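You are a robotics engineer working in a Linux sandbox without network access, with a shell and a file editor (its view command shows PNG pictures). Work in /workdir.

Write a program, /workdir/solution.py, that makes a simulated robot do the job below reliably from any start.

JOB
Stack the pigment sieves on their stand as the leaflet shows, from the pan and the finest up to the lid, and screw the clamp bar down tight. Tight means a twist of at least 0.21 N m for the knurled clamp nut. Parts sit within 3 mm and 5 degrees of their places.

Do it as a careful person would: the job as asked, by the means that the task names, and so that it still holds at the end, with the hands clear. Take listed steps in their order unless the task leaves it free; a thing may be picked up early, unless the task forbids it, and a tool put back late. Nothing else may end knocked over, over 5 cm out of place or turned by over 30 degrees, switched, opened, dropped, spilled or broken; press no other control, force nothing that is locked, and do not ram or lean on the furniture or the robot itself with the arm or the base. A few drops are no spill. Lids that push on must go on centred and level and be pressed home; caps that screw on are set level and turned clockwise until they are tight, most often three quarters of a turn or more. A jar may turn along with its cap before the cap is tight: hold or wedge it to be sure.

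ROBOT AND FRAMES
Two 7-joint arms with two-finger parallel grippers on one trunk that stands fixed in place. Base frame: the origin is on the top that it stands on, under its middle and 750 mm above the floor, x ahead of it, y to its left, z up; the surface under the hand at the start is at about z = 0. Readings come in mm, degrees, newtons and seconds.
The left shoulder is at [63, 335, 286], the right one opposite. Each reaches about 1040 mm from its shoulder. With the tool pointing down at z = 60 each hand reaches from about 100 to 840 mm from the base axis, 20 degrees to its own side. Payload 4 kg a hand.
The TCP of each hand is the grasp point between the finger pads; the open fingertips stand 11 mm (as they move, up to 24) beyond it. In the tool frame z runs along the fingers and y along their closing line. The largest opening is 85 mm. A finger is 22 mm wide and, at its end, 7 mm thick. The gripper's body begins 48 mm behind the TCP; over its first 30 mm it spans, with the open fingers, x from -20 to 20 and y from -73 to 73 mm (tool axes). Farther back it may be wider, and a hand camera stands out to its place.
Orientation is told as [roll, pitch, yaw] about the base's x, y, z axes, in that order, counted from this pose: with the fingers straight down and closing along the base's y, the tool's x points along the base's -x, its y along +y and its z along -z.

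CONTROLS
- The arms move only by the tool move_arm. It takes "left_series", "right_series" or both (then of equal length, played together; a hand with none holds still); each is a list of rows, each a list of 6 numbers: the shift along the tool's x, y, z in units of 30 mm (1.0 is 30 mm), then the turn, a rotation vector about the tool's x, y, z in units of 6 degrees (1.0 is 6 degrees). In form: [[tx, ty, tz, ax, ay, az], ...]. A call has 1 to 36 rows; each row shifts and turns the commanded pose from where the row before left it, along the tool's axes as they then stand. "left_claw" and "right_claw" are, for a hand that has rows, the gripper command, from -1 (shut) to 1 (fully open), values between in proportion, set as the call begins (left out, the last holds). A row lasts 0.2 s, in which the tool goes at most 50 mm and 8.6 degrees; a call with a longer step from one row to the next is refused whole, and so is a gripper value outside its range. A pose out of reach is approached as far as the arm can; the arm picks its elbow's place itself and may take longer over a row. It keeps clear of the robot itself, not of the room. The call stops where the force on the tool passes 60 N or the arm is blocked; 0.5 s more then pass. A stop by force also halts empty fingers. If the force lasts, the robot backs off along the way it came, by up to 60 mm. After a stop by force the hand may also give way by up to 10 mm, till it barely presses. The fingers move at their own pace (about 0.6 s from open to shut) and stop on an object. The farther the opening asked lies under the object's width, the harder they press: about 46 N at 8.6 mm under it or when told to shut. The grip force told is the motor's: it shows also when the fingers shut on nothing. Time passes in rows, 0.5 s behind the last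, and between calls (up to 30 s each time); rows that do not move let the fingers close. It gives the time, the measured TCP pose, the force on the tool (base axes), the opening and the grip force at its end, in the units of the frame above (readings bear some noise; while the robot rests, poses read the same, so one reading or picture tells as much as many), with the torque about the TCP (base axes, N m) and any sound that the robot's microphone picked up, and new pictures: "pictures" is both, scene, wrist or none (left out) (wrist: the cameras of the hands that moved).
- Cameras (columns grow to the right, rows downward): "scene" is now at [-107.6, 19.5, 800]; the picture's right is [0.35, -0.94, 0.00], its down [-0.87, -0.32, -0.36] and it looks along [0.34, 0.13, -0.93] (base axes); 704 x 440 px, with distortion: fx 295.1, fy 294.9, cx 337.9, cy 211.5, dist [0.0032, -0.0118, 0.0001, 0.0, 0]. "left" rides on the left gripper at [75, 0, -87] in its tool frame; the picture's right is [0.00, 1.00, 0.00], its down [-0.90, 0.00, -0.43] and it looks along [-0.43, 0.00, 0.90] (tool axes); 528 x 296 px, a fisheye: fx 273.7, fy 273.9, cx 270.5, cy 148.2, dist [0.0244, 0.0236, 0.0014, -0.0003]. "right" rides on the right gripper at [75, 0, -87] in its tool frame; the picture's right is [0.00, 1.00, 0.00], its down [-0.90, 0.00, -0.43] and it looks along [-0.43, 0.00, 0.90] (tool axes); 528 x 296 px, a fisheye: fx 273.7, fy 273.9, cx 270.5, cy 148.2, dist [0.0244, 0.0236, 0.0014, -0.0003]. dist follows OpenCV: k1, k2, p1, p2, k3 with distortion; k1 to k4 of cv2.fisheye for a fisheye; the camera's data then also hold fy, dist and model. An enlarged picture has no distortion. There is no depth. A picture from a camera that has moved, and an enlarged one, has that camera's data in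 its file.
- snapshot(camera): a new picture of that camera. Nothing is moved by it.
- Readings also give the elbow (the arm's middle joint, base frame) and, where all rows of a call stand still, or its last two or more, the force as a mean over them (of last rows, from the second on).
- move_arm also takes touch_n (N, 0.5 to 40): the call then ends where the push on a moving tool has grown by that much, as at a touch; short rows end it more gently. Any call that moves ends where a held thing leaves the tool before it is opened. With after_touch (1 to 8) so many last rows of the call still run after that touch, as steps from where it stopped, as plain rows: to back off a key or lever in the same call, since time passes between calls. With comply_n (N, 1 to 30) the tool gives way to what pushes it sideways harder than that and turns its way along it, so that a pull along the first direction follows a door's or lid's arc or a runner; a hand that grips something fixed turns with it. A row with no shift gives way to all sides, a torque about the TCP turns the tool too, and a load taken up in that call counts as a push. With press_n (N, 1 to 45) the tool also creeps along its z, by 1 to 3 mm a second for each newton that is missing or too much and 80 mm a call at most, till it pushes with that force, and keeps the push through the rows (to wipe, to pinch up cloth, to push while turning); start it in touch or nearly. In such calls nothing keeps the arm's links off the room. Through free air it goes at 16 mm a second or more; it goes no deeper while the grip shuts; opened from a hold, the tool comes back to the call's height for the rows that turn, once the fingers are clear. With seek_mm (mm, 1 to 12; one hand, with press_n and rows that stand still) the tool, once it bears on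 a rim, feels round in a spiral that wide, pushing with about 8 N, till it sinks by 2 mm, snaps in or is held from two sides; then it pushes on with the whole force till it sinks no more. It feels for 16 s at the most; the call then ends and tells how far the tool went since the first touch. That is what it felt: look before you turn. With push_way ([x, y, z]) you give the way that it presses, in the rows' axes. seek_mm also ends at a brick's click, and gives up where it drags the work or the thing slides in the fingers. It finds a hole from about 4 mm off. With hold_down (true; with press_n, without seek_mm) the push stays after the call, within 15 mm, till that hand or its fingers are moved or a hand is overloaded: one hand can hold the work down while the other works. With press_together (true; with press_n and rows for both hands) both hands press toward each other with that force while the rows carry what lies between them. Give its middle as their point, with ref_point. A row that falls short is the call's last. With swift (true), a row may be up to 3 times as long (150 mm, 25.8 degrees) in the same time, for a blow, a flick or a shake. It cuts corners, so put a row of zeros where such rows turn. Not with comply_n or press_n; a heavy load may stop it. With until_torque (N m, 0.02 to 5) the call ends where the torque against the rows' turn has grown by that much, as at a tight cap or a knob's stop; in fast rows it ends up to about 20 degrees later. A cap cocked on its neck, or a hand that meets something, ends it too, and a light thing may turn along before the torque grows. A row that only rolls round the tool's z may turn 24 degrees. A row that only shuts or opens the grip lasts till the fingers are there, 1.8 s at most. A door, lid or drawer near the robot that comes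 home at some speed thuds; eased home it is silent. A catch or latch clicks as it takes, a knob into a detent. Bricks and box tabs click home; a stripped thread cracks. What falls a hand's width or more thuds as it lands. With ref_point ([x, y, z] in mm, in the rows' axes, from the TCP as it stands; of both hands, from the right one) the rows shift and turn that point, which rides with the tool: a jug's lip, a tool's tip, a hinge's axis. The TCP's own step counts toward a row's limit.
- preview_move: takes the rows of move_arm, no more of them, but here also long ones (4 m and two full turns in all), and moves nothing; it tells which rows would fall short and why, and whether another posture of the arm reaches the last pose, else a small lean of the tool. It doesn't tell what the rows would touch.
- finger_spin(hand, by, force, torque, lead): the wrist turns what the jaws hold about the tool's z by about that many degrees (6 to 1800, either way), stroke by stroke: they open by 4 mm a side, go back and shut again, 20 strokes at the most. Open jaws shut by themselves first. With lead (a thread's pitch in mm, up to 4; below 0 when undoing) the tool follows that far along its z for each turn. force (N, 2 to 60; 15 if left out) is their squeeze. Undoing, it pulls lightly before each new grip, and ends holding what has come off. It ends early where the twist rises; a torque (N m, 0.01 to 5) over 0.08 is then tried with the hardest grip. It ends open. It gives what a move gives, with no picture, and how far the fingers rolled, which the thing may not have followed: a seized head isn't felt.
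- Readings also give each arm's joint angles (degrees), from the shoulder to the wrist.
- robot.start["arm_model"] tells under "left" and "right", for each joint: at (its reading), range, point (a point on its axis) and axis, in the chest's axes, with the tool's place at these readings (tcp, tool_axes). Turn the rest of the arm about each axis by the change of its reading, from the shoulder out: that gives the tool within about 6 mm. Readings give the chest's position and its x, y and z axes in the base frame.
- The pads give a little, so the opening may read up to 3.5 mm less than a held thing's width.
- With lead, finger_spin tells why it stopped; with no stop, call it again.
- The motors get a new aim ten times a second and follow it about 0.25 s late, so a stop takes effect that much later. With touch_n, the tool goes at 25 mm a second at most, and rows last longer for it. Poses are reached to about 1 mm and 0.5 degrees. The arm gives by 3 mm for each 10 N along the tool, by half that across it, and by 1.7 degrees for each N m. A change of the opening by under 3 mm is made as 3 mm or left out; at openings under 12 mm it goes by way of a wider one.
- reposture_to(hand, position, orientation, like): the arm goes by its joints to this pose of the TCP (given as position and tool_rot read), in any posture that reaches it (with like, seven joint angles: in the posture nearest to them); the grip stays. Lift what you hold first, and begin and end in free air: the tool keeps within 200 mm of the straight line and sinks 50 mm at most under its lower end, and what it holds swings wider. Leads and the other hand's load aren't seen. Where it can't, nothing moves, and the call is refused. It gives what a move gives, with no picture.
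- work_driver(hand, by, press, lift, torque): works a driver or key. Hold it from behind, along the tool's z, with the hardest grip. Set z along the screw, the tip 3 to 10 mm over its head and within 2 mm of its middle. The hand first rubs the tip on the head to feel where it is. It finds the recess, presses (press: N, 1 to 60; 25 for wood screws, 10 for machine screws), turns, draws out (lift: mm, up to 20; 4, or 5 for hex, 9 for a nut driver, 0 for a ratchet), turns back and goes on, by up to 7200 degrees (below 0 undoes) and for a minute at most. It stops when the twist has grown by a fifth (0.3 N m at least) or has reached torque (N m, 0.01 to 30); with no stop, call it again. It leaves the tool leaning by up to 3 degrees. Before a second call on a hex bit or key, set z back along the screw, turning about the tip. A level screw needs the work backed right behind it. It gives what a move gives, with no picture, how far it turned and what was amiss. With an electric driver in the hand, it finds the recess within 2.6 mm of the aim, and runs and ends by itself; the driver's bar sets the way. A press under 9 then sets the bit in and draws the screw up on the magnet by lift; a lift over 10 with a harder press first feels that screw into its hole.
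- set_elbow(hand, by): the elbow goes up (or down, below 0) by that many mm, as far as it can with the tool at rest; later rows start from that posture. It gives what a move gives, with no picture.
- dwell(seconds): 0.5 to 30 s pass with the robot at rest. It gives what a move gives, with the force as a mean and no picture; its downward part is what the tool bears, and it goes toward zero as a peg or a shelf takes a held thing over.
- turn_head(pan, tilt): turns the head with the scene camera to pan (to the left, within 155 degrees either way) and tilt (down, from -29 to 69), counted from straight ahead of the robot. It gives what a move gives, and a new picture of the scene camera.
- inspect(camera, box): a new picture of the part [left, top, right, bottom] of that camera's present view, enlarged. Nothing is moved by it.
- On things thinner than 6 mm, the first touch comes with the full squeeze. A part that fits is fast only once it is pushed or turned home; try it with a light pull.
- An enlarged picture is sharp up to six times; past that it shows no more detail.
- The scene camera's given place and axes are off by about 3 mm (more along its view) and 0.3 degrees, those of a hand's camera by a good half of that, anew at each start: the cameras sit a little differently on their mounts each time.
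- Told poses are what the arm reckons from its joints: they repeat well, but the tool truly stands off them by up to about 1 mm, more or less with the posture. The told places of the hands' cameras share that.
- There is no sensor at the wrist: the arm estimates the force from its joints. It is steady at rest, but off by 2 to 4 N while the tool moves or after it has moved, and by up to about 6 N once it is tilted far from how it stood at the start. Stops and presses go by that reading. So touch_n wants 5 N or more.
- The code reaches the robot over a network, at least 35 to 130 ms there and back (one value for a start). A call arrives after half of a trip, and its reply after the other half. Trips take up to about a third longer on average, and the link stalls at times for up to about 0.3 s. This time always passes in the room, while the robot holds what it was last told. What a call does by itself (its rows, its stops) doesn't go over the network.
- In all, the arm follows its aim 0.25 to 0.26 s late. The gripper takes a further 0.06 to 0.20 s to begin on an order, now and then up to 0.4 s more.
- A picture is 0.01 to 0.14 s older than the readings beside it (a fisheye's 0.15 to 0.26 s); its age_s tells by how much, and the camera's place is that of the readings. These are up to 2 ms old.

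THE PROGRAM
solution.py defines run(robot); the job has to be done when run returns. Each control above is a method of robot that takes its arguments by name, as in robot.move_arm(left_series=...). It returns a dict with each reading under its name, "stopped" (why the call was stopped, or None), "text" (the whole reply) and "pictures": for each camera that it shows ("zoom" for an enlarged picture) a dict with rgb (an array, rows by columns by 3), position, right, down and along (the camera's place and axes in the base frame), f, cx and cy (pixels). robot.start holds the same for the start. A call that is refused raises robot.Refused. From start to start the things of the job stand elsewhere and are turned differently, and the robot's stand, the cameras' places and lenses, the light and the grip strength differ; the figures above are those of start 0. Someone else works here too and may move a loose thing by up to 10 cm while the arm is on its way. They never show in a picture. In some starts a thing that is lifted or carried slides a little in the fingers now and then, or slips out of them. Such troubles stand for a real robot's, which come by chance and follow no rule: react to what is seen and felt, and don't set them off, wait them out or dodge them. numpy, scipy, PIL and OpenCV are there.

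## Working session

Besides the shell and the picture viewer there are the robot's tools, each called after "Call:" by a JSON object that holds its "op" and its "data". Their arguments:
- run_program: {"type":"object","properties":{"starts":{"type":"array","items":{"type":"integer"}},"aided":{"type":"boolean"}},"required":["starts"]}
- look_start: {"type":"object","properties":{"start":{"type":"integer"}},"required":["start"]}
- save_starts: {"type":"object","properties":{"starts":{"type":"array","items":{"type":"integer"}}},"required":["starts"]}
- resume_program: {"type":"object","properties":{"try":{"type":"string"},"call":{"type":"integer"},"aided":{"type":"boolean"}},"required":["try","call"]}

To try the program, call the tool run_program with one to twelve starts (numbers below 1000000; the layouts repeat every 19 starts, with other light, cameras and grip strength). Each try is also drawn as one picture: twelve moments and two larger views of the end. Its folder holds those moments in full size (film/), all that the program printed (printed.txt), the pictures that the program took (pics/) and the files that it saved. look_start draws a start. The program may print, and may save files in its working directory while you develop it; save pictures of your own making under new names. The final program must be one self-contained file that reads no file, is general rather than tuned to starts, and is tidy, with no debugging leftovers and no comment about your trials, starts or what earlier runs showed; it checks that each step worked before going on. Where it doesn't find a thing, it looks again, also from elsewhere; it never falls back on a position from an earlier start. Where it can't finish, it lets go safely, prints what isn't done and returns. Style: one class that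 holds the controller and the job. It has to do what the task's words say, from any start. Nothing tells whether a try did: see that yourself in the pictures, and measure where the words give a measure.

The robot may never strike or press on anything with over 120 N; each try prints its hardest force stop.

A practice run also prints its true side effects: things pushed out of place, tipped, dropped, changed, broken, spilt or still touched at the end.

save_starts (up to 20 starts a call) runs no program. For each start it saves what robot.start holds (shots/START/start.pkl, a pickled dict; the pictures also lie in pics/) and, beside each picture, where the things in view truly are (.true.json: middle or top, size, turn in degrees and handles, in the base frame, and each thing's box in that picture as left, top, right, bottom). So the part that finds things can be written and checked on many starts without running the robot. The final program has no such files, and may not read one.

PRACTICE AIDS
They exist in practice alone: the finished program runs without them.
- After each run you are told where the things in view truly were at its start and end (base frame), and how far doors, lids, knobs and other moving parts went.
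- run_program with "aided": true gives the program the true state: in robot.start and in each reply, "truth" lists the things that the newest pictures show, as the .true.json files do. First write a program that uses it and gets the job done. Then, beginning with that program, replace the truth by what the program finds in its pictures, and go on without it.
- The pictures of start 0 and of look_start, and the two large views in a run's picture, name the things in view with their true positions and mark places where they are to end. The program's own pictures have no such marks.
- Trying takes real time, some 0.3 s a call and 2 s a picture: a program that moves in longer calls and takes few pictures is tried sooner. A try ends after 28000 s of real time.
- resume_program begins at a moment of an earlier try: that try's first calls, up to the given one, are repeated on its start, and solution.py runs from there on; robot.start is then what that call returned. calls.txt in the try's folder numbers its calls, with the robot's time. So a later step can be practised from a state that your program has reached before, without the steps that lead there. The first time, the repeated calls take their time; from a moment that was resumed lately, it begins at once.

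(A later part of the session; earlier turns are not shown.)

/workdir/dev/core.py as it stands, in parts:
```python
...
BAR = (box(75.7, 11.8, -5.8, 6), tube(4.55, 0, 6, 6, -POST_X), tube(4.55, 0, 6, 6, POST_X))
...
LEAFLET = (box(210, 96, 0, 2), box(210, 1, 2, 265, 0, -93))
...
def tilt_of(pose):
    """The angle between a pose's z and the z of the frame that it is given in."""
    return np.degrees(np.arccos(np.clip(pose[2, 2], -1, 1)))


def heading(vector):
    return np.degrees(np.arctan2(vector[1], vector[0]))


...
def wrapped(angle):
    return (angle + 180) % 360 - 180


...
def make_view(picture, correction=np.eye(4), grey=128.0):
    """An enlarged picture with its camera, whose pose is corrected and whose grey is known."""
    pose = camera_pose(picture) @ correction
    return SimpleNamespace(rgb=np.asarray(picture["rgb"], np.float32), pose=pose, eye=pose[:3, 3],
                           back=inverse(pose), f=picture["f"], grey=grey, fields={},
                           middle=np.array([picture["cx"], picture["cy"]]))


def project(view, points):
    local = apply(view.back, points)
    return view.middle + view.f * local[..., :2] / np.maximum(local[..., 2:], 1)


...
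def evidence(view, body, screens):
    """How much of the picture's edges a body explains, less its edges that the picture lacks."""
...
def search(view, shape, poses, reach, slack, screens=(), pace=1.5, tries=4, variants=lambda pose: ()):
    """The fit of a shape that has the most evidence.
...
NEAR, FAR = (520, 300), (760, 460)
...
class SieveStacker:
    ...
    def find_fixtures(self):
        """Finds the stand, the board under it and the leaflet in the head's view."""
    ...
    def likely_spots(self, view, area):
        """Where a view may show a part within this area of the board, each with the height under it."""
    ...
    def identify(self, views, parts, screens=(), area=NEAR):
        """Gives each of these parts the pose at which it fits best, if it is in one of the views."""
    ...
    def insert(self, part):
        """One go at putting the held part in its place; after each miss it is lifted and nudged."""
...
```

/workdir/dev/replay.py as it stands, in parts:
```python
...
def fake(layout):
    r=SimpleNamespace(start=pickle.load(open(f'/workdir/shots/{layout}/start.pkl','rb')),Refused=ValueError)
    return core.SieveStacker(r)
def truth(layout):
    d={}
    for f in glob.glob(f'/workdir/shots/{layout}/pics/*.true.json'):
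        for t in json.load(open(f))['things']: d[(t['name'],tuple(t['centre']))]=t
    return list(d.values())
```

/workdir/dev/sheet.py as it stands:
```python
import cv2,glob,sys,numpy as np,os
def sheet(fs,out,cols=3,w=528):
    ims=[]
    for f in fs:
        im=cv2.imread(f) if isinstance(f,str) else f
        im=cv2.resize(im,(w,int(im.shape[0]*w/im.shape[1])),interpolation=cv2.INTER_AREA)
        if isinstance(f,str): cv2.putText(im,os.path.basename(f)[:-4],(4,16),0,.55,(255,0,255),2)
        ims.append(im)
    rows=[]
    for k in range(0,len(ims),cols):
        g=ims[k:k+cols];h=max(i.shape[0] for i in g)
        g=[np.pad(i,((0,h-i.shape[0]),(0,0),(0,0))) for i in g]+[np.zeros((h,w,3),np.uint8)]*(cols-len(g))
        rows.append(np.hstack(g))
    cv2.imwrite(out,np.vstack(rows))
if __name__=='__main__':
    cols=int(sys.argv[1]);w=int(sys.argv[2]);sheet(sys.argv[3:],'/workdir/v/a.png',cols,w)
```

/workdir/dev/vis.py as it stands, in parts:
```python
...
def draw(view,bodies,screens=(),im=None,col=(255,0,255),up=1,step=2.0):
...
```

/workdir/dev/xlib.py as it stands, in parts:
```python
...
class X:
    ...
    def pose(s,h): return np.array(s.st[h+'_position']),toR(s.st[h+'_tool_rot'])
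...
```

View /workdir/v/a.png

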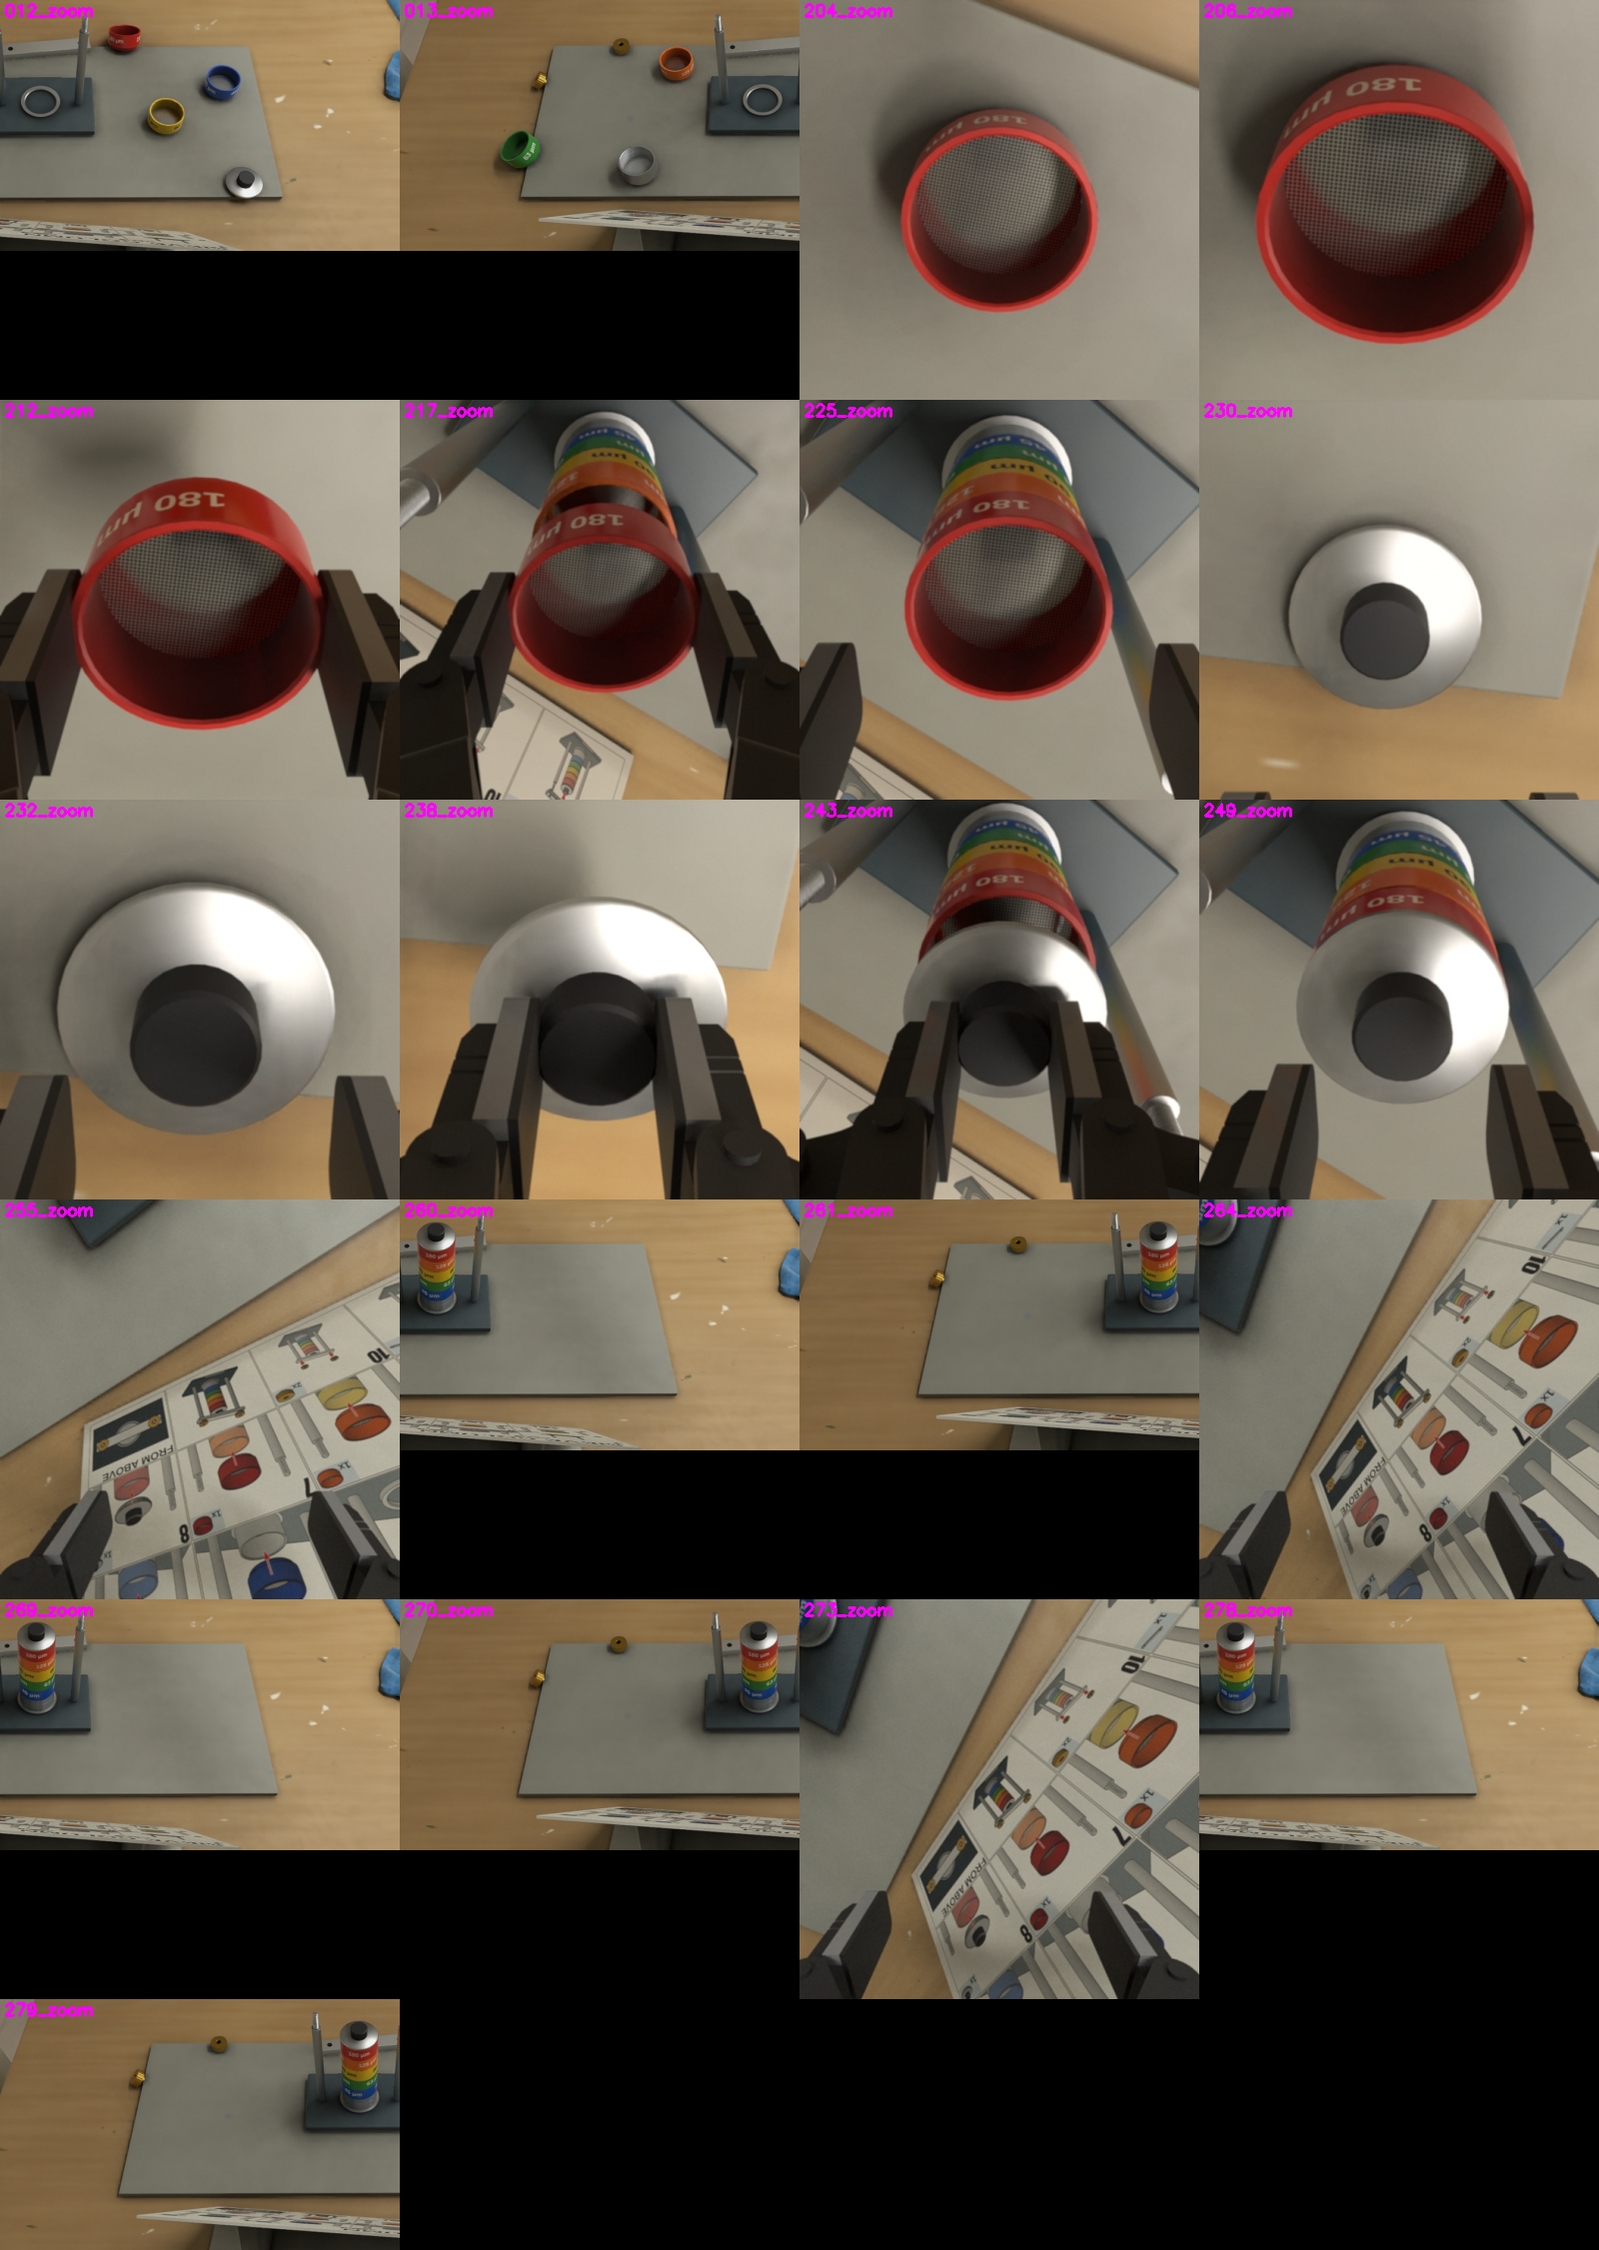

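```bash
cd /workdir && cat dev/replay.py dev/trace.py dev/ed.py; cat runs/029_start252/pics/260_zoom.json; cat dev/vis.py | head -40
```

```text
"""offline helpers: rebuild views from a run's views.pkl"""
from vis import *
import json,glob
def load_views(run):
    out=[]
    for v in pickle.load(open(run+'/views.pkl','rb')):
        w=SimpleNamespace(**v);w.rgb=cv2.imdecode(v['rgb'],1).astype(np.float32);w.eye=w.pose[:3,3];w.back=inverse(w.pose);w.fields={};out.append(w)
    return out
def fake(layout):
    r=SimpleNamespace(start=pickle.load(open(f'/workdir/shots/{layout}/start.pkl','rb')),Refused=ValueError)
    return core.SieveStacker(r)
def truth(layout):
    d={}
    for f in glob.glob(f'/workdir/shots/{layout}/pics/*.true.json'):
        for t in json.load(open(f))['things']: d[(t['name'],tuple(t['centre']))]=t
    return list(d.values())
"""dev-only tracing: wraps the controller, writes trace.txt, overlays and a pickle of every view"""
import time,pickle,os,traceback,cv2,numpy as np
np.set_printoptions(precision=1,suppress=True,linewidth=250)
def install(G):
    C=G['SieveStacker'];out=open('trace.txt','w');depth=[0];J=[None];os.makedirs('fit',exist_ok=True);n=[0];views=[]
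    def log(*a): print('%6.1f'%(J[0].state['time'] if J[0] else 0),' '*depth[0],*a,file=out,flush=True)
    G['_log']=log
    def P(T): return f"{T[:3,3]} tilt {G['tilt_of'](T):.1f}"
    def TL(j):
        T=j.tool();return f"{j.hand[0]} {T[:3,3]} lean {G['tilt_of'](T@G['DOWN']):.0f} tw {G['twist_of'](j.shoulders[j.hand],T):.0f} gap {j.gap()} J {np.round(j.state[j.hand+'_joint angles']).astype(int).tolist()}"
    def short(v):
        if isinstance(v,np.ndarray): return P(v) if v.shape==(4,4) else str(v) if v.size<7 else '..'
        if hasattr(v,'name'): return v.name
        return str(v)[:30] if isinstance(v,(str,int,float,bool,np.bool_,type(None))) else '..'
    def wrap(name,enter=True,post=None):
        if not hasattr(C,name): return
        f=getattr(C,name)
        def g(self,*a,**k):
            J[0]=self;t0=time.process_time()
            if enter: log('>',name,*map(short,a))
            depth[0]+=1
            try: r=f(self,*a,**k)
            finally: depth[0]-=1
            if post:
                s=post(self,r,*a)
                if s: log(name,s,'(%.1fs)'%(time.process_time()-t0))
            return r
        setattr(C,name,g)
    def held(j): h=j.load.held;return f"held {h[:3,3]} pitch {G['pitch_in'](h):.1f} meas {j.load.trusted}"
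    for m in ('pick','insert','hunt','set_down','screw_down','let_go'): wrap(m)
    step=C.step;last=[None]
    def step2(self,part):
        J[0]=self
        if part is not last[0]: last[0]=part;log('> place',part.name)
        return step(self,part)
    C.step=step2
    wrap('park',False,lambda j,r,h:None if abs(j.joints()[2])<40 else f'wound up {j.joints()}')
    wrap('twist',False,lambda j,r:'%.2f'%r)
    wrap('find_fixtures',False,lambda j,r:f"{j.stand[:2,3]} {j.board[:2,3]} {j.leaflet[:2,3]}")
    wrap('find_stand_again');wrap('gauge_stand',False,lambda j,r,h:f"{h} {j.cameras[h].correction[:3,3]} {j.stand[:2,3]}")
    wrap('identify',False,lambda j,r,v,ps,*a:'; '.join(f"{p.name[:6]} {None if p.pose is None else p.pose[:3,3].round().astype(int).tolist()+[round(G['tilt_of'](p.pose))]}" for p in ps))
    wrap('travel',False,lambda j,r,g,*a:TL(j) if r else f'FAILED to {g[:3,3]} '+TL(j))
    wrap('route',False,lambda j,r,*a:None if r else 'none')
    wrap('send',False,lambda j,r,*a:None if r else f"stopped: {j.state['stopped']} F {j.state[j.hand+'_wrist_force']}")
    wrap('move',False,lambda j,r,g,*a:None if r else f'short of {g[:3,3]} '+TL(j))
    wrap('feel',False,lambda j,r,g,*a:f"left {(G['inverse'](j.tool())@g)[:3,3]} "+TL(j))
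    wrap('check_hold',False,lambda j,r,*a:held(j) if r else 'DROPPED')
    wrap('measure_seat',False,lambda j,r,p,*a:'None' if r is None else f"{(r-j.stand@p.seat)[:2,3]}")
    wrap('check_seat',False,lambda j,r,p:f"{p.seated} "+(P(G['inverse'](j.stand@p.seat)@p.pose) if p.pose is not None else 'lost'))
    def tf(name):
        f=G[name]
        def g(view,*a,**k):
            r=f(view,*a,**k)
            import inspect as I
            caller=I.stack(0)[1].function
            if caller in ('identify','search','<genexpr>','fit_part'): return r
            shape=a[0].shape if name=='fit_part' else a[0] if name=='search' else a[0][0]
            if not hasattr(view,'im'):
                n[0]+=1;view.n=n[0];view.im=np.ascontiguousarray(view.rgb[:,:,::-1].astype(np.uint8));view.k=0
            screens=a[4] if name=='fit_part' else a[2] if name=='refine' and len(a)>2 else ()
            for u in G['image_edges'](view,(shape,r.pose),3.0,screens)[1]:
                if abs(u).max()<5000: cv2.circle(view.im,(int(u[0]*16),int(u[1]*16)),16,[(255,0,255),(255,255,0),(0,255,255)][view.k%3],-1,cv2.LINE_AA,4)
            cv2.putText(view.im,f'{caller} {r.score:.2f}',(4,40+20*view.k),0,.6,(255,255,255),2);view.k+=1
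            cv2.imwrite(f'fit/{view.n:03d}.jpg',view.im)
            log(f'fit#{view.n} {caller} {r.score:.2f} {P(r.pose)}');return r
        G[name]=g
    for m in ('fit_part','search','refine'): tf(m)
    look=C.look
    def look2(self,cam,pts):
        v=look(self,cam,pts)
        views.append(dict(t=self.state['time'],cam=cam,rgb=cv2.imencode('.png',v.rgb.astype(np.uint8))[1],pose=v.pose,f=v.f,middle=v.middle,grey=v.grey,n=n[0]+1,tool=self.tool(cam) if cam!='scene' else None,gap=self.gap(),
             stand=self.stand,board=self.board,leaflet=self.leaflet,held=None if not self.load else self.load.held,seated=[p.name for p in self.parts if p.seated]));return v
    C.look=look2
    class Spy:
        def __init__(s,r): s.r=r
        def __getattr__(s,k):
            f=getattr(s.r,k)
            if k not in('finger_spin','preview_move','move_arm','reposture_to'): return f
            def g(**kw):
                if k=='reposture_to': log('DEV reposture');log('from',J[0].joints())
                r=f(**kw)
                if k=='reposture_to': log('to',r[J[0].hand+'_joint angles'],r[J[0].hand+'_position'])
                ex=[l for l in r['text'].split('\n') if not l.startswith(('left_','right_','chest','head','time','left joints allow','right joints allow'))]
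                if k=='preview_move': ex=[x[:150] for x in ex]
                if k=='finger_spin' or (k=='preview_move' and 'every row is in reach' not in r['text']) or (k=='move_arm' and ex and not r['stopped']): log(k,r.get('stopped'),ex)
                return r
            return g
    def run(robot,go=None):
        t0=time.time();j=C(Spy(robot));J[0]=j
        import json
        cfg=json.load(open('/workdir/dev/cfg.json')) if os.path.exists('/workdir/dev/cfg.json') else {}
        if cfg.get('hook'): exec(open('/workdir/dev/'+cfg['hook']).read(),dict(G,j=j,log=log,cfg=cfg,robot=robot))
        work=j.work
        def work2():
            try: work()
            except RuntimeError: raise
            except Exception: log(traceback.format_exc());raise
        j.work=work2;log(os.getcwd())
        try: go(j) if go else j.run()
        except Exception: log(traceback.format_exc());raise
        finally:
            log('real %.0f s cpu %.0f s'%(time.time()-t0,time.process_time()));pickle.dump(views,open('views.pkl','wb'))
    return run
class F:
    def __init__(s,p): s.p='/workdir/'+p;s.t=open(s.p).read()
    def rep(s,a,b):
        assert s.t.count(a)==1,(s.t.count(a),a);s.t=s.t.replace(a,b);return s
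    def sub(s,a,b,new):
        i=s.t.index(a);j=s.t.index(b,i);s.t=s.t[:i]+new+s.t[j:];return s
    def __enter__(s): return s
    def __exit__(s,e,*a):
        if e is None: open(s.p,'w').write(s.t)
{"position": [-93.4, 0.0, 809.3], "right": [0.0003, -1.0, 0.0], "down": [-0.8665, -0.0003, -0.4992], "along": [0.4992, 0.0002, -0.8665], "f": 1081.2, "cx": 66.1, "cy": 334.1, "age_s": 0.087}import sys,pickle,time;sys.path.insert(0,'/workdir/dev')
import build;open('/workdir/dev/core.py','w').write(build.text())
import core
from core import *
from sheet import sheet
np.set_printoptions(precision=2,suppress=True,linewidth=200)
def draw(view,bodies,screens=(),im=None,col=(255,0,255),up=1,step=2.0):
    if im is None:
        im=np.ascontiguousarray(view.rgb[:,:,::-1].astype(np.uint8))
        if up!=1: im=cv2.resize(im,None,fx=up,fy=up,interpolation=cv2.INTER_CUBIC)
    for b in bodies:
        _,px,_=image_edges(view,b,step,screens)
        for u in (px+.5)*up-.5:
            if abs(u).max()<5000: cv2.circle(im,(int(u[0]*16),int(u[1]*16)),16,col,-1,cv2.LINE_AA,4)
    return im
def label(im,s,y=22): cv2.putText(im,s,(5,y),0,.7,(0,0,0),4);cv2.putText(im,s,(5,y),0,.7,(255,255,255),1);return im
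def shape_of(n): return core.PAN if 'pan' in n else core.LID if 'lid' in n else core.BAR if 'bar' in n else core.NUT if 'nut' in n else core.STAND if 'stand' in n else core.SIEVE
def tilts(*ts):
    return [np.eye(4)]+[turn(t*np.cos(a),t*np.sin(a)) for t in ts for a in np.linspace(0,2*np.pi,12,False)]
```

```bash
cd /workdir/dev && export OMP_NUM_THREADS=1 OPENBLAS_NUM_THREADS=1 && cat > /tmp/t252.py <<'E'
import sys;sys.path.insert(0,'/workdir/dev')
from replay import *
P='/workdir/runs/029_start252/pics/'
def V(n,grey=128.):
    d=json.load(open(P+n+'_zoom.json'));d['rgb']=cv2.imread(P+n+'_zoom.png')[:,:,::-1];return make_view(d,np.eye(4),grey)
j=fake(5)
j.head_view=lambda *a:None
j.look=lambda *a:V('010')
j.find_fixtures();print(j.stand[:3,3],j.board[:3,3],j.leaflet[:3,3],heading(j.leaflet[:,0]))
g=j.cameras['scene'].grey
ims=[]
bar=j.parts[7]
fp=core.fit_part
def fit_part2(view,part,*a):
    r=fp(view,part,*a)
    if part is bar and r.score>.3: print('  ',round(r.score,2),round(evidence(view,(BAR,r.pose),a[3])/155,2),r.pose[:3,3],heading(r.pose[:,0]).round(),tilt_of(r.pose).round())
    return r
core.fit_part=fit_part2
for pair,seated in ((('012','013'),0),(('260','261'),7)):
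    for p in j.parts[:seated]: p.seated=True
    vs=[V(n,g) for n in pair]
    j.identify(vs,[bar]);print(pair,None if bar.pose is None else bar.pose[:3,3])
    for v in vs:
        im=draw(v,[(BAR,bar.pose)] if bar.pose is not None else [],up=1)
        im=draw(v,[(LEAFLET,j.leaflet)],im=im,col=(255,255,0),step=6)
        for s in j.likely_spots(v,NEAR): cv2.circle(im,tuple(int(x) for x in project(v,s+(0,0,13))),5,(0,0,255),1)
        ims.append(im)
cv2.imwrite('/workdir/v/a.png',np.vstack([np.hstack(ims[:2]),np.hstack(ims[2:])]))
E
python3 /tmp/t252.py
```

```text
[523.93   2.6    0.  ] [507.99   1.63   0.  ] [269.49   9.38   0.17] 90.21792105214412
   0.37 0.19 [657.83 -61.71  13.73] 94.0 4.0
   0.64 0.69 [651.37  -7.57  14.08] 94.0 4.0
   0.6 0.54 [650.11  11.69  13.12] -81.0 4.0
   0.52 0.23 [555.37   7.46  30.83] -91.0 6.0
   0.51 0.46 [473.99  -6.63  30.67] 91.0 8.0
   0.63 0.88 [299.08 -42.27  12.81] -95.0 1.0
   0.63 0.88 [299.05 -42.38  12.85] 85.0 1.0
   0.57 0.74 [ 291.71 -135.21   12.44] 85.0 2.0
   0.5 0.53 [ 289.98 -160.04   11.87] 86.0 2.0
   0.43 0.29 [647.57  27.58  13.57] -84.0 3.0
   0.65 0.62 [651.95  -6.98  13.3 ] -84.0 3.0
   0.49 0.22 [554.93   9.46  30.92] -89.0 5.0
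   0.58 0.59 [467.65  13.49  31.46] -88.0 12.0
   0.43 0.26 [361.87 279.62  12.83] -87.0 11.0
   0.63 0.89 [307.06  59.43  13.36] 85.0 2.0
   0.61 0.86 [312.24 129.62  14.58] -97.0 4.0
   0.58 0.77 [315.59 170.14  14.58] 84.0 3.0
   0.34 0.16 [307.99  94.36  12.4 ] -91.0 4.0
('012', '013') [307.06  59.43  13.36]
   0.54 0.23 [652.24   1.65  12.31] 93.0 3.0
   0.51 0.44 [473.77  -6.46  31.74] 91.0 12.0
   0.44 0.27 [ 368.52 -281.66   12.97] 92.0 11.0
   0.51 0.37 [297.69 -42.88  12.2 ] -93.0 25.0
   0.41 0.26 [294.96 -10.07  13.24] -94.0 4.0
   0.41 0.31 [291.22 -84.43  12.66] 86.0 6.0
   0.61 0.84 [ 293.86 -106.15   12.85] 87.0 3.0
   0.48 0.53 [ 289.09 -169.99   12.11] 85.0 3.0
   0.62 0.29 [651.86  -6.87  13.37] 95.0 3.0
   0.38 0.08 [585.56  72.68  31.14] 5.0 1.0
   0.56 0.57 [467.18   8.9   31.58] -88.0 14.0
   0.64 0.9 [307.04  59.01  13.35] 86.0 1.0
   0.61 0.84 [312.69 129.61  13.61] -96.0 4.0
   0.64 0.91 [307.05  58.97  13.33] -94.0 1.0
('260', '261') [307.05  58.97  13.33]
```

View /workdir/v/a.png

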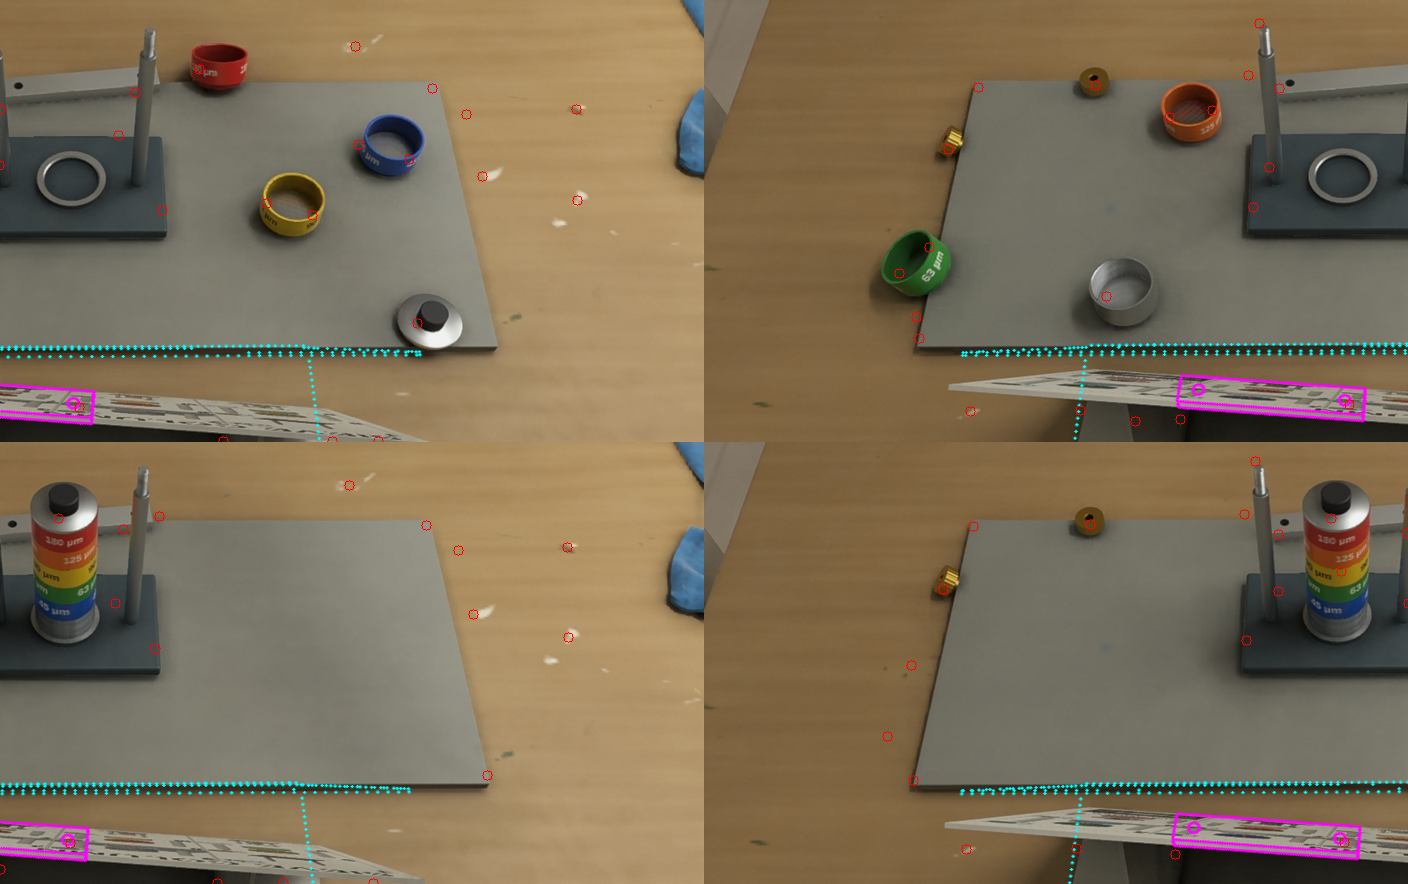

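```bash
cd /workdir/dev && export OMP_NUM_THREADS=1 OPENBLAS_NUM_THREADS=1 && ls ../runs | wc -l; ls ../shots | tr '\n' ' '; cat > /tmp/lf0.py <<'E'
import sys;sys.path.insert(0,'/workdir/dev')
from replay import *
import os,re
out={}
for r in sorted(glob.glob('/workdir/runs/*_start*')):
    s=int(re.search(r'start(\d+)',r).group(1))
    z=sorted(glob.glob(r+'/pics/*_zoom.json'))
    if not z: continue
    d=json.load(open(z[0]))
    if abs(d['along'][2]+.866)>.01 or d['f']>600: print('skip',r,d['f'],d['along']);continue
    out[s]=z[0][:-5]
print(len(out),sorted(out))
pickle.dump(out,open('/tmp/firsts.pkl','wb'))
for l in range(19):
    print(l,[(t['centre'],t.get('turn'),t.get('size')) for t in truth(l) if 'leaflet' in t['name']])
print([t for t in truth(5) if 'leaflet' in t['name']])
E
python3 /tmp/lf0.py
```

```text
115
0 1 10 100 101 102 103 104 105 106 107 108 109 11 110 111 112 113 114 115 116 117 118 119 12 13 14 15 16 17 18 2 3 4 5 6 7 8 9 skip /workdir/runs/002_start1 1052.2 [0.4874, -0.0377, -0.8724]
skip /workdir/runs/003_start1 841.7 [0.0942, 0.005, -0.9955]
skip /workdir/runs/004_start1 861.8 [0.0018, -0.9902, -0.1395]
skip /workdir/runs/005_start1 1727.5 [-0.3058, -0.9467, -0.1009]
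skip /workdir/runs/006_start12 1089.1 [-0.4355, 0.0011, -0.9002]
skip /workdir/runs/008_start12 1879.7 [-0.0045, 0.432, -0.9019]
skip /workdir/runs/009_start12 1031.6 [0.4474, 0.0038, -0.8944]
skip /workdir/runs/010_start22 949.9 [0.5293, 0.0005, -0.8484]
skip /workdir/runs/010_start26 953.7 [0.5291, 0.0001, -0.8485]
skip /workdir/runs/010_start27 952.6 [0.5309, -0.0004, -0.8474]
71 [19, 20, 23, 26, 31, 38, 39, 40, 41, 42, 43, 44, 45, 46, 47, 48, 49, 51, 52, 53, 54, 55, 56, 120, 122, 127, 132, 135, 136, 137, 138, 144, 145, 200, 201, 202, 203, 209, 210, 211, 212, 214, 219, 223, 224, 225, 226, 230, 232, 234, 235, 236, 237, 238, 239, 240, 241, 243, 246, 247, 248, 249, 250, 251, 252, 253, 254, 255, 256, 257, 258]
0 [([657.0, 17.0, 133.0], None, [420.0, 193.0, 265.0])]
1 [([652.0, 12.0, 133.0], None, [420.0, 193.0, 265.0])]
2 [([198.0, -54.0, 133.0], None, [420.0, 193.0, 265.0])]
3 [([638.0, 167.0, 133.0], None, [420.0, 193.0, 265.0])]
4 [([657.0, 36.0, 133.0], None, [420.0, 193.0, 265.0])]
5 [([222.0, 8.0, 133.0], None, [420.0, 193.0, 265.0])]
6 [([203.0, -15.0, 133.0], None, [420.0, 193.0, 265.0])]
7 [([647.0, 175.0, 133.0], None, [420.0, 193.0, 265.0])]
8 [([656.0, 167.0, 133.0], None, [420.0, 193.0, 265.0])]
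9 [([195.0, 40.0, 133.0], None, [420.0, 193.0, 265.0])]
10 [([219.0, -27.0, 133.0], None, [420.0, 193.0, 265.0])]
11 [([212.0, 21.0, 133.0], None, [420.0, 193.0, 265.0])]
12 [([220.0, 39.0, 133.0], None, [420.0, 193.0, 265.0])]
13 [([578.0, 149.0, 133.0], None, [420.0, 193.0, 265.0])]
14 [([644.0, 124.0, 133.0], None, [420.0, 193.0, 265.0])]
15 [([208.0, 10.0, 133.0], None, [420.0, 193.0, 265.0])]
16 [([633.0, -8.0, 133.0], None, [420.0, 193.0, 265.0])]
17 [([203.0, 11.0, 133.0], None, [420.0, 193.0, 265.0])]
18 [([656.0, 89.0, 133.0], None, [420.0, 193.0, 265.0])]
[{'name': 'pigment sieves leaflet', 'centre': [222.0, 8.0, 133.0], 'size': [420.0, 193.0, 265.0], 'yaw': 85.0, 'tilt': 0, 'foot_top_z': [0.0, 265.0], 'box': [-56, -184, 228, 61]}]
```

View /workdir/runs/029_start252/pics/010_zoom.png

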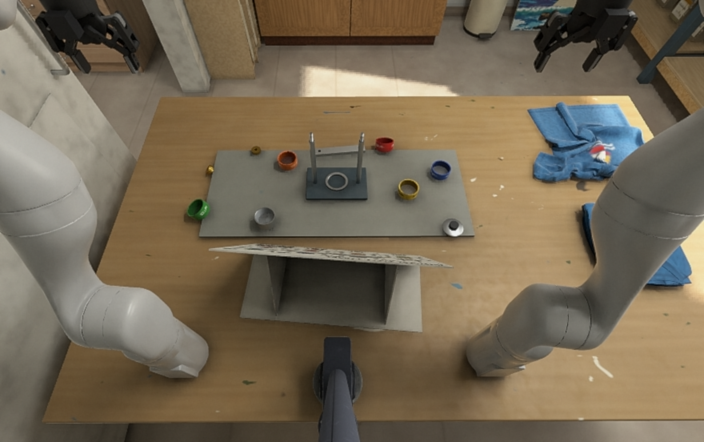

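```bash
cd /workdir/dev && export OMP_NUM_THREADS=1 OPENBLAS_NUM_THREADS=1 && cat > lf.py <<'E'
import sys;sys.path.insert(0,'/workdir/dev')
from replay import *
from multiprocessing import Pool
firsts=pickle.load(open('/tmp/firsts.pkl','rb'))
def V(p,grey=128.):
    d=json.load(open(p+'.json'));d['rgb']=cv2.imread(p+'.png')[:,:,::-1];return make_view(d,np.eye(4),grey)
def one(s):
    j=fake(s%19);j.head_view=lambda *a:None;v=V(firsts[s]);j.look=lambda *a:v
    t=[t for t in truth(s%19) if 'leaflet' in t['name']][0]
    t0=time.time();sc=[]
    S=core.search
    def s2(view,shape,*a,**k):
        r=S(view,shape,*a,**k);sc.append(round(r.score,2));return r
    core.search=s2
    try: j.find_fixtures()
    except RuntimeError: return s,None,sc
    finally: core.search=S
    return s,(j.leaflet[:2,3]-t['centre'][:2]).round(),round(wrapped(heading(j.leaflet[:,0])-t['yaw'])),sc,round(time.time()-t0,1)
if __name__=='__main__':
    ss=[int(a) for a in sys.argv[1:]] or sorted(firsts,key=lambda s:(s%19,s))
    with Pool(2) as p:
        for r in p.imap(one,ss): print(r[0]%19,*r,flush=True)
E
python3 lf.py
```

```text
0 19 [6. 2.] 1 [np.float64(0.59), np.float64(0.67), np.float64(0.82)] 4.1
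0 38 [2. 6.] 1 [np.float64(0.66), np.float64(0.7), np.float64(0.82)] 4.2
0 209 [ 2. -3.] 1 [np.float64(0.65), np.float64(0.66), np.float64(0.79)] 4.0
0 247 [ 9. 11.] 1 [np.float64(0.68), np.float64(0.66), np.float64(0.81)] 4.4
1 20 [ 3. 11.] 1 [np.float64(0.66), np.float64(0.62), np.float64(0.82)] 4.0
1 39 [2. 9.] 1 [np.float64(0.68), np.float64(0.6), np.float64(0.82)] 3.9
1 210 [1. 7.] 0 [np.float64(0.62), np.float64(0.61), np.float64(0.76)] 4.5
1 248 [ 7. -1.] 1 [np.float64(0.68), np.float64(0.64), np.float64(0.81)] 4.4
2 40 [6. 5.] 0 [np.float64(0.67), np.float64(0.74), np.float64(0.68)] 4.4
2 135 [ 6. -1.] 0 [np.float64(0.66), np.float64(0.74), np.float64(0.67)] 4.8
2 211 [7. 7.] 0 [np.float64(0.62), np.float64(0.67), np.float64(0.69)] 4.2
2 230 [7. 3.] 0 [np.float64(0.61), np.float64(0.68), np.float64(0.62)] 3.9
2 249 [4. 5.] 0 [np.float64(0.62), np.float64(0.68), np.float64(0.62)] 4.1
3 41 [4. 9.] 2 [np.float64(0.68), np.float64(0.64), np.float64(0.81)] 4.3
3 136 [2. 8.] 1 [np.float64(0.59), np.float64(0.6), np.float64(0.8)] 4.4
3 212 [2. 5.] 1 [np.float64(0.65), np.float64(0.61), np.float64(0.81)] 4.5
3 250 [-2.  3.] 1 [np.float64(0.61), np.float64(0.62), np.float64(0.8)] 4.3
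4 23 [8. 1.] -1 [np.float64(0.68), np.float64(0.62), np.float64(0.77)] 4.3
4 42 [3. 2.] -1 [np.float64(0.64), np.float64(0.63), np.float64(0.79)] 3.9
4 137 [10. -1.] -1 [np.float64(0.7), np.float64(0.66), np.float64(0.76)] 4.1
4 232 [-6. -5.] -1 [np.float64(0.66), np.float64(0.64), np.float64(0.77)] 4.1
4 251 [-2. -5.] -1 [np.float64(0.62), np.float64(0.61), np.float64(0.75)] 3.8
5 43 [40. -1.] 5 [np.float64(0.67), np.float64(0.68), np.float64(0.71)] 3.7
5 138 [ 5. -0.] 0 [np.float64(0.64), np.float64(0.67), np.float64(0.7)] 3.7
5 214 [2. 9.] 0 [np.float64(0.63), np.float64(0.67), np.float64(0.71)] 3.9
5 252 [47.  1.] 5 [np.float64(0.68), np.float64(0.72), np.float64(0.64)] 4.6
6 44 [10.  4.] 0 [np.float64(0.68), np.float64(0.74), np.float64(0.66)] 4.3
6 120 [ 3. -0.] 0 [np.float64(0.67), np.float64(0.76), np.float64(0.64)] 4.6
6 234 [ 4. -1.] 0 [np.float64(0.65), np.float64(0.74), np.float64(0.69)] 4.1
6 253 [-0.  5.] 0 [np.float64(0.69), np.float64(0.73), np.float64(0.71)] 4.7
7 26 [-0. -0.] 1 [np.float64(0.57), np.float64(0.63), np.float64(0.8)] 4.3
7 45 [ 0. -1.] 1 [np.float64(0.63), np.float64(0.66), np.float64(0.79)] 4.2
7 235 [4. 5.] 2 [np.float64(0.63), np.float64(0.66), np.float64(0.83)] 4.3
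7 254 [-7.  5.] 1 [np.float64(0.7), np.float64(0.71), np.float64(0.79)] 4.8
8 46 [-1.  3.] 1 [np.float64(0.68), np.float64(0.66), np.float64(0.72)] 4.8
8 122 [-0.  6.] 1 [np.float64(0.67), np.float64(0.64), np.float64(0.81)] 4.1
8 236 [9. 3.] 0 [np.float64(0.65), np.float64(0.61), np.float64(0.81)] 4.0
8 255 [-3.  8.] 1 [np.float64(0.67), np.float64(0.6), np.float64(0.79)] 4.4
9 47 [ 8. -2.] 0 [np.float64(0.65), np.float64(0.75), np.float64(0.7)] 4.5
9 237 [ 6. -3.] 0 [np.float64(0.71), np.float64(0.78), np.float64(0.7)] 4.5
9 256 [-1.  4.] 0 [np.float64(0.69), np.float64(0.8), np.float64(0.69)] 4.4
10 48 [49.  5.] -2 [np.float64(0.68), np.float64(0.73), np.float64(0.67)] 4.2
10 200 [4. 5.] 0 [np.float64(0.61), np.float64(0.71), np.float64(0.69)] 4.2
10 219 [47. -3.] -2 [np.float64(0.69), np.float64(0.79), np.float64(0.67)] 4.3
10 238 [-1. -3.] 0 [np.float64(0.67), np.float64(0.7), np.float64(0.67)] 4.7
10 257 [ 2. -1.] 0 [np.float64(0.66), np.float64(0.67), np.float64(0.68)] 4.0
11 49 [52. 54.] -7 [np.float64(0.69), np.float64(0.78), np.float64(0.64)] 3.8
11 144 [1. 0.] 0 [np.float64(0.69), np.float64(0.75), np.float64(0.67)] 4.0
11 201 [ 4. -2.] 0 [np.float64(0.7), np.float64(0.74), np.float64(0.67)] 4.7
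11 239 [-3.  2.] 0 [np.float64(0.67), np.float64(0.75), np.float64(0.7)] 4.6
11 258 [-0.  5.] 0 [np.float64(0.68), np.float64(0.73), np.float64(0.71)] 4.4
12 31 [8. 2.] 0 [np.float64(0.69), np.float64(0.77), np.float64(0.71)] 4.0
12 145 [-2.  4.] 0 [np.float64(0.69), np.float64(0.77), np.float64(0.67)] 4.1
12 202 [-5.  3.] -1 [np.float64(0.68), np.float64(0.78), np.float64(0.68)] 4.3
12 240 [-0. -2.] 0 [np.float64(0.67), np.float64(0.76), np.float64(0.67)] 4.7
13 51 [6. 5.] 1 [np.float64(0.64), np.float64(0.59), np.float64(0.81)] 4.1
13 127 [4. 3.] 1 [np.float64(0.65), np.float64(0.61), np.float64(0.76)] 4.2
13 203 [5. 8.] 1 [np.float64(0.72), np.float64(0.62), np.float64(0.78)] 4.5
13 241 [-1.  9.] 1 [np.float64(0.65), np.float64(0.59), np.float64(0.79)] 4.7
14 52 [ 6. 10.] 2 [np.float64(0.64), np.float64(0.59), np.float64(0.81)] 4.7
14 223 [4. 3.] 1 [np.float64(0.67), np.float64(0.61), np.float64(0.81)] 4.0
15 53 [0. 2.] 0 [np.float64(0.66), np.float64(0.75), np.float64(0.73)] 4.1
15 224 [-4.  3.] 0 [np.float64(0.64), np.float64(0.62), np.float64(0.72)] 4.1
15 243 [ 4. -3.] 0 [np.float64(0.69), np.float64(0.76), np.float64(0.69)] 4.0
16 54 [-1.  3.] -1 [np.float64(0.59), np.float64(0.66), np.float64(0.72)] 4.4
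16 225 [3. 4.] 0 [np.float64(0.59), np.float64(0.66), np.float64(0.78)] 4.0
17 55 [0. 4.] 0 [np.float64(0.65), np.float64(0.74), np.float64(0.72)] 4.1
17 226 [4. 6.] 0 [np.float64(0.64), np.float64(0.78), np.float64(0.7)] 4.2
18 56 [-3.  7.] 1 [np.float64(0.7), np.float64(0.67), np.float64(0.8)] 4.1
18 132 [ 1. -1.] 1 [np.float64(0.64), np.float64(0.65), np.float64(0.81)] 4.4
18 246 [5. 8.] 1 [np.float64(0.63), np.float64(0.7), np.float64(0.82)] 4.1
```

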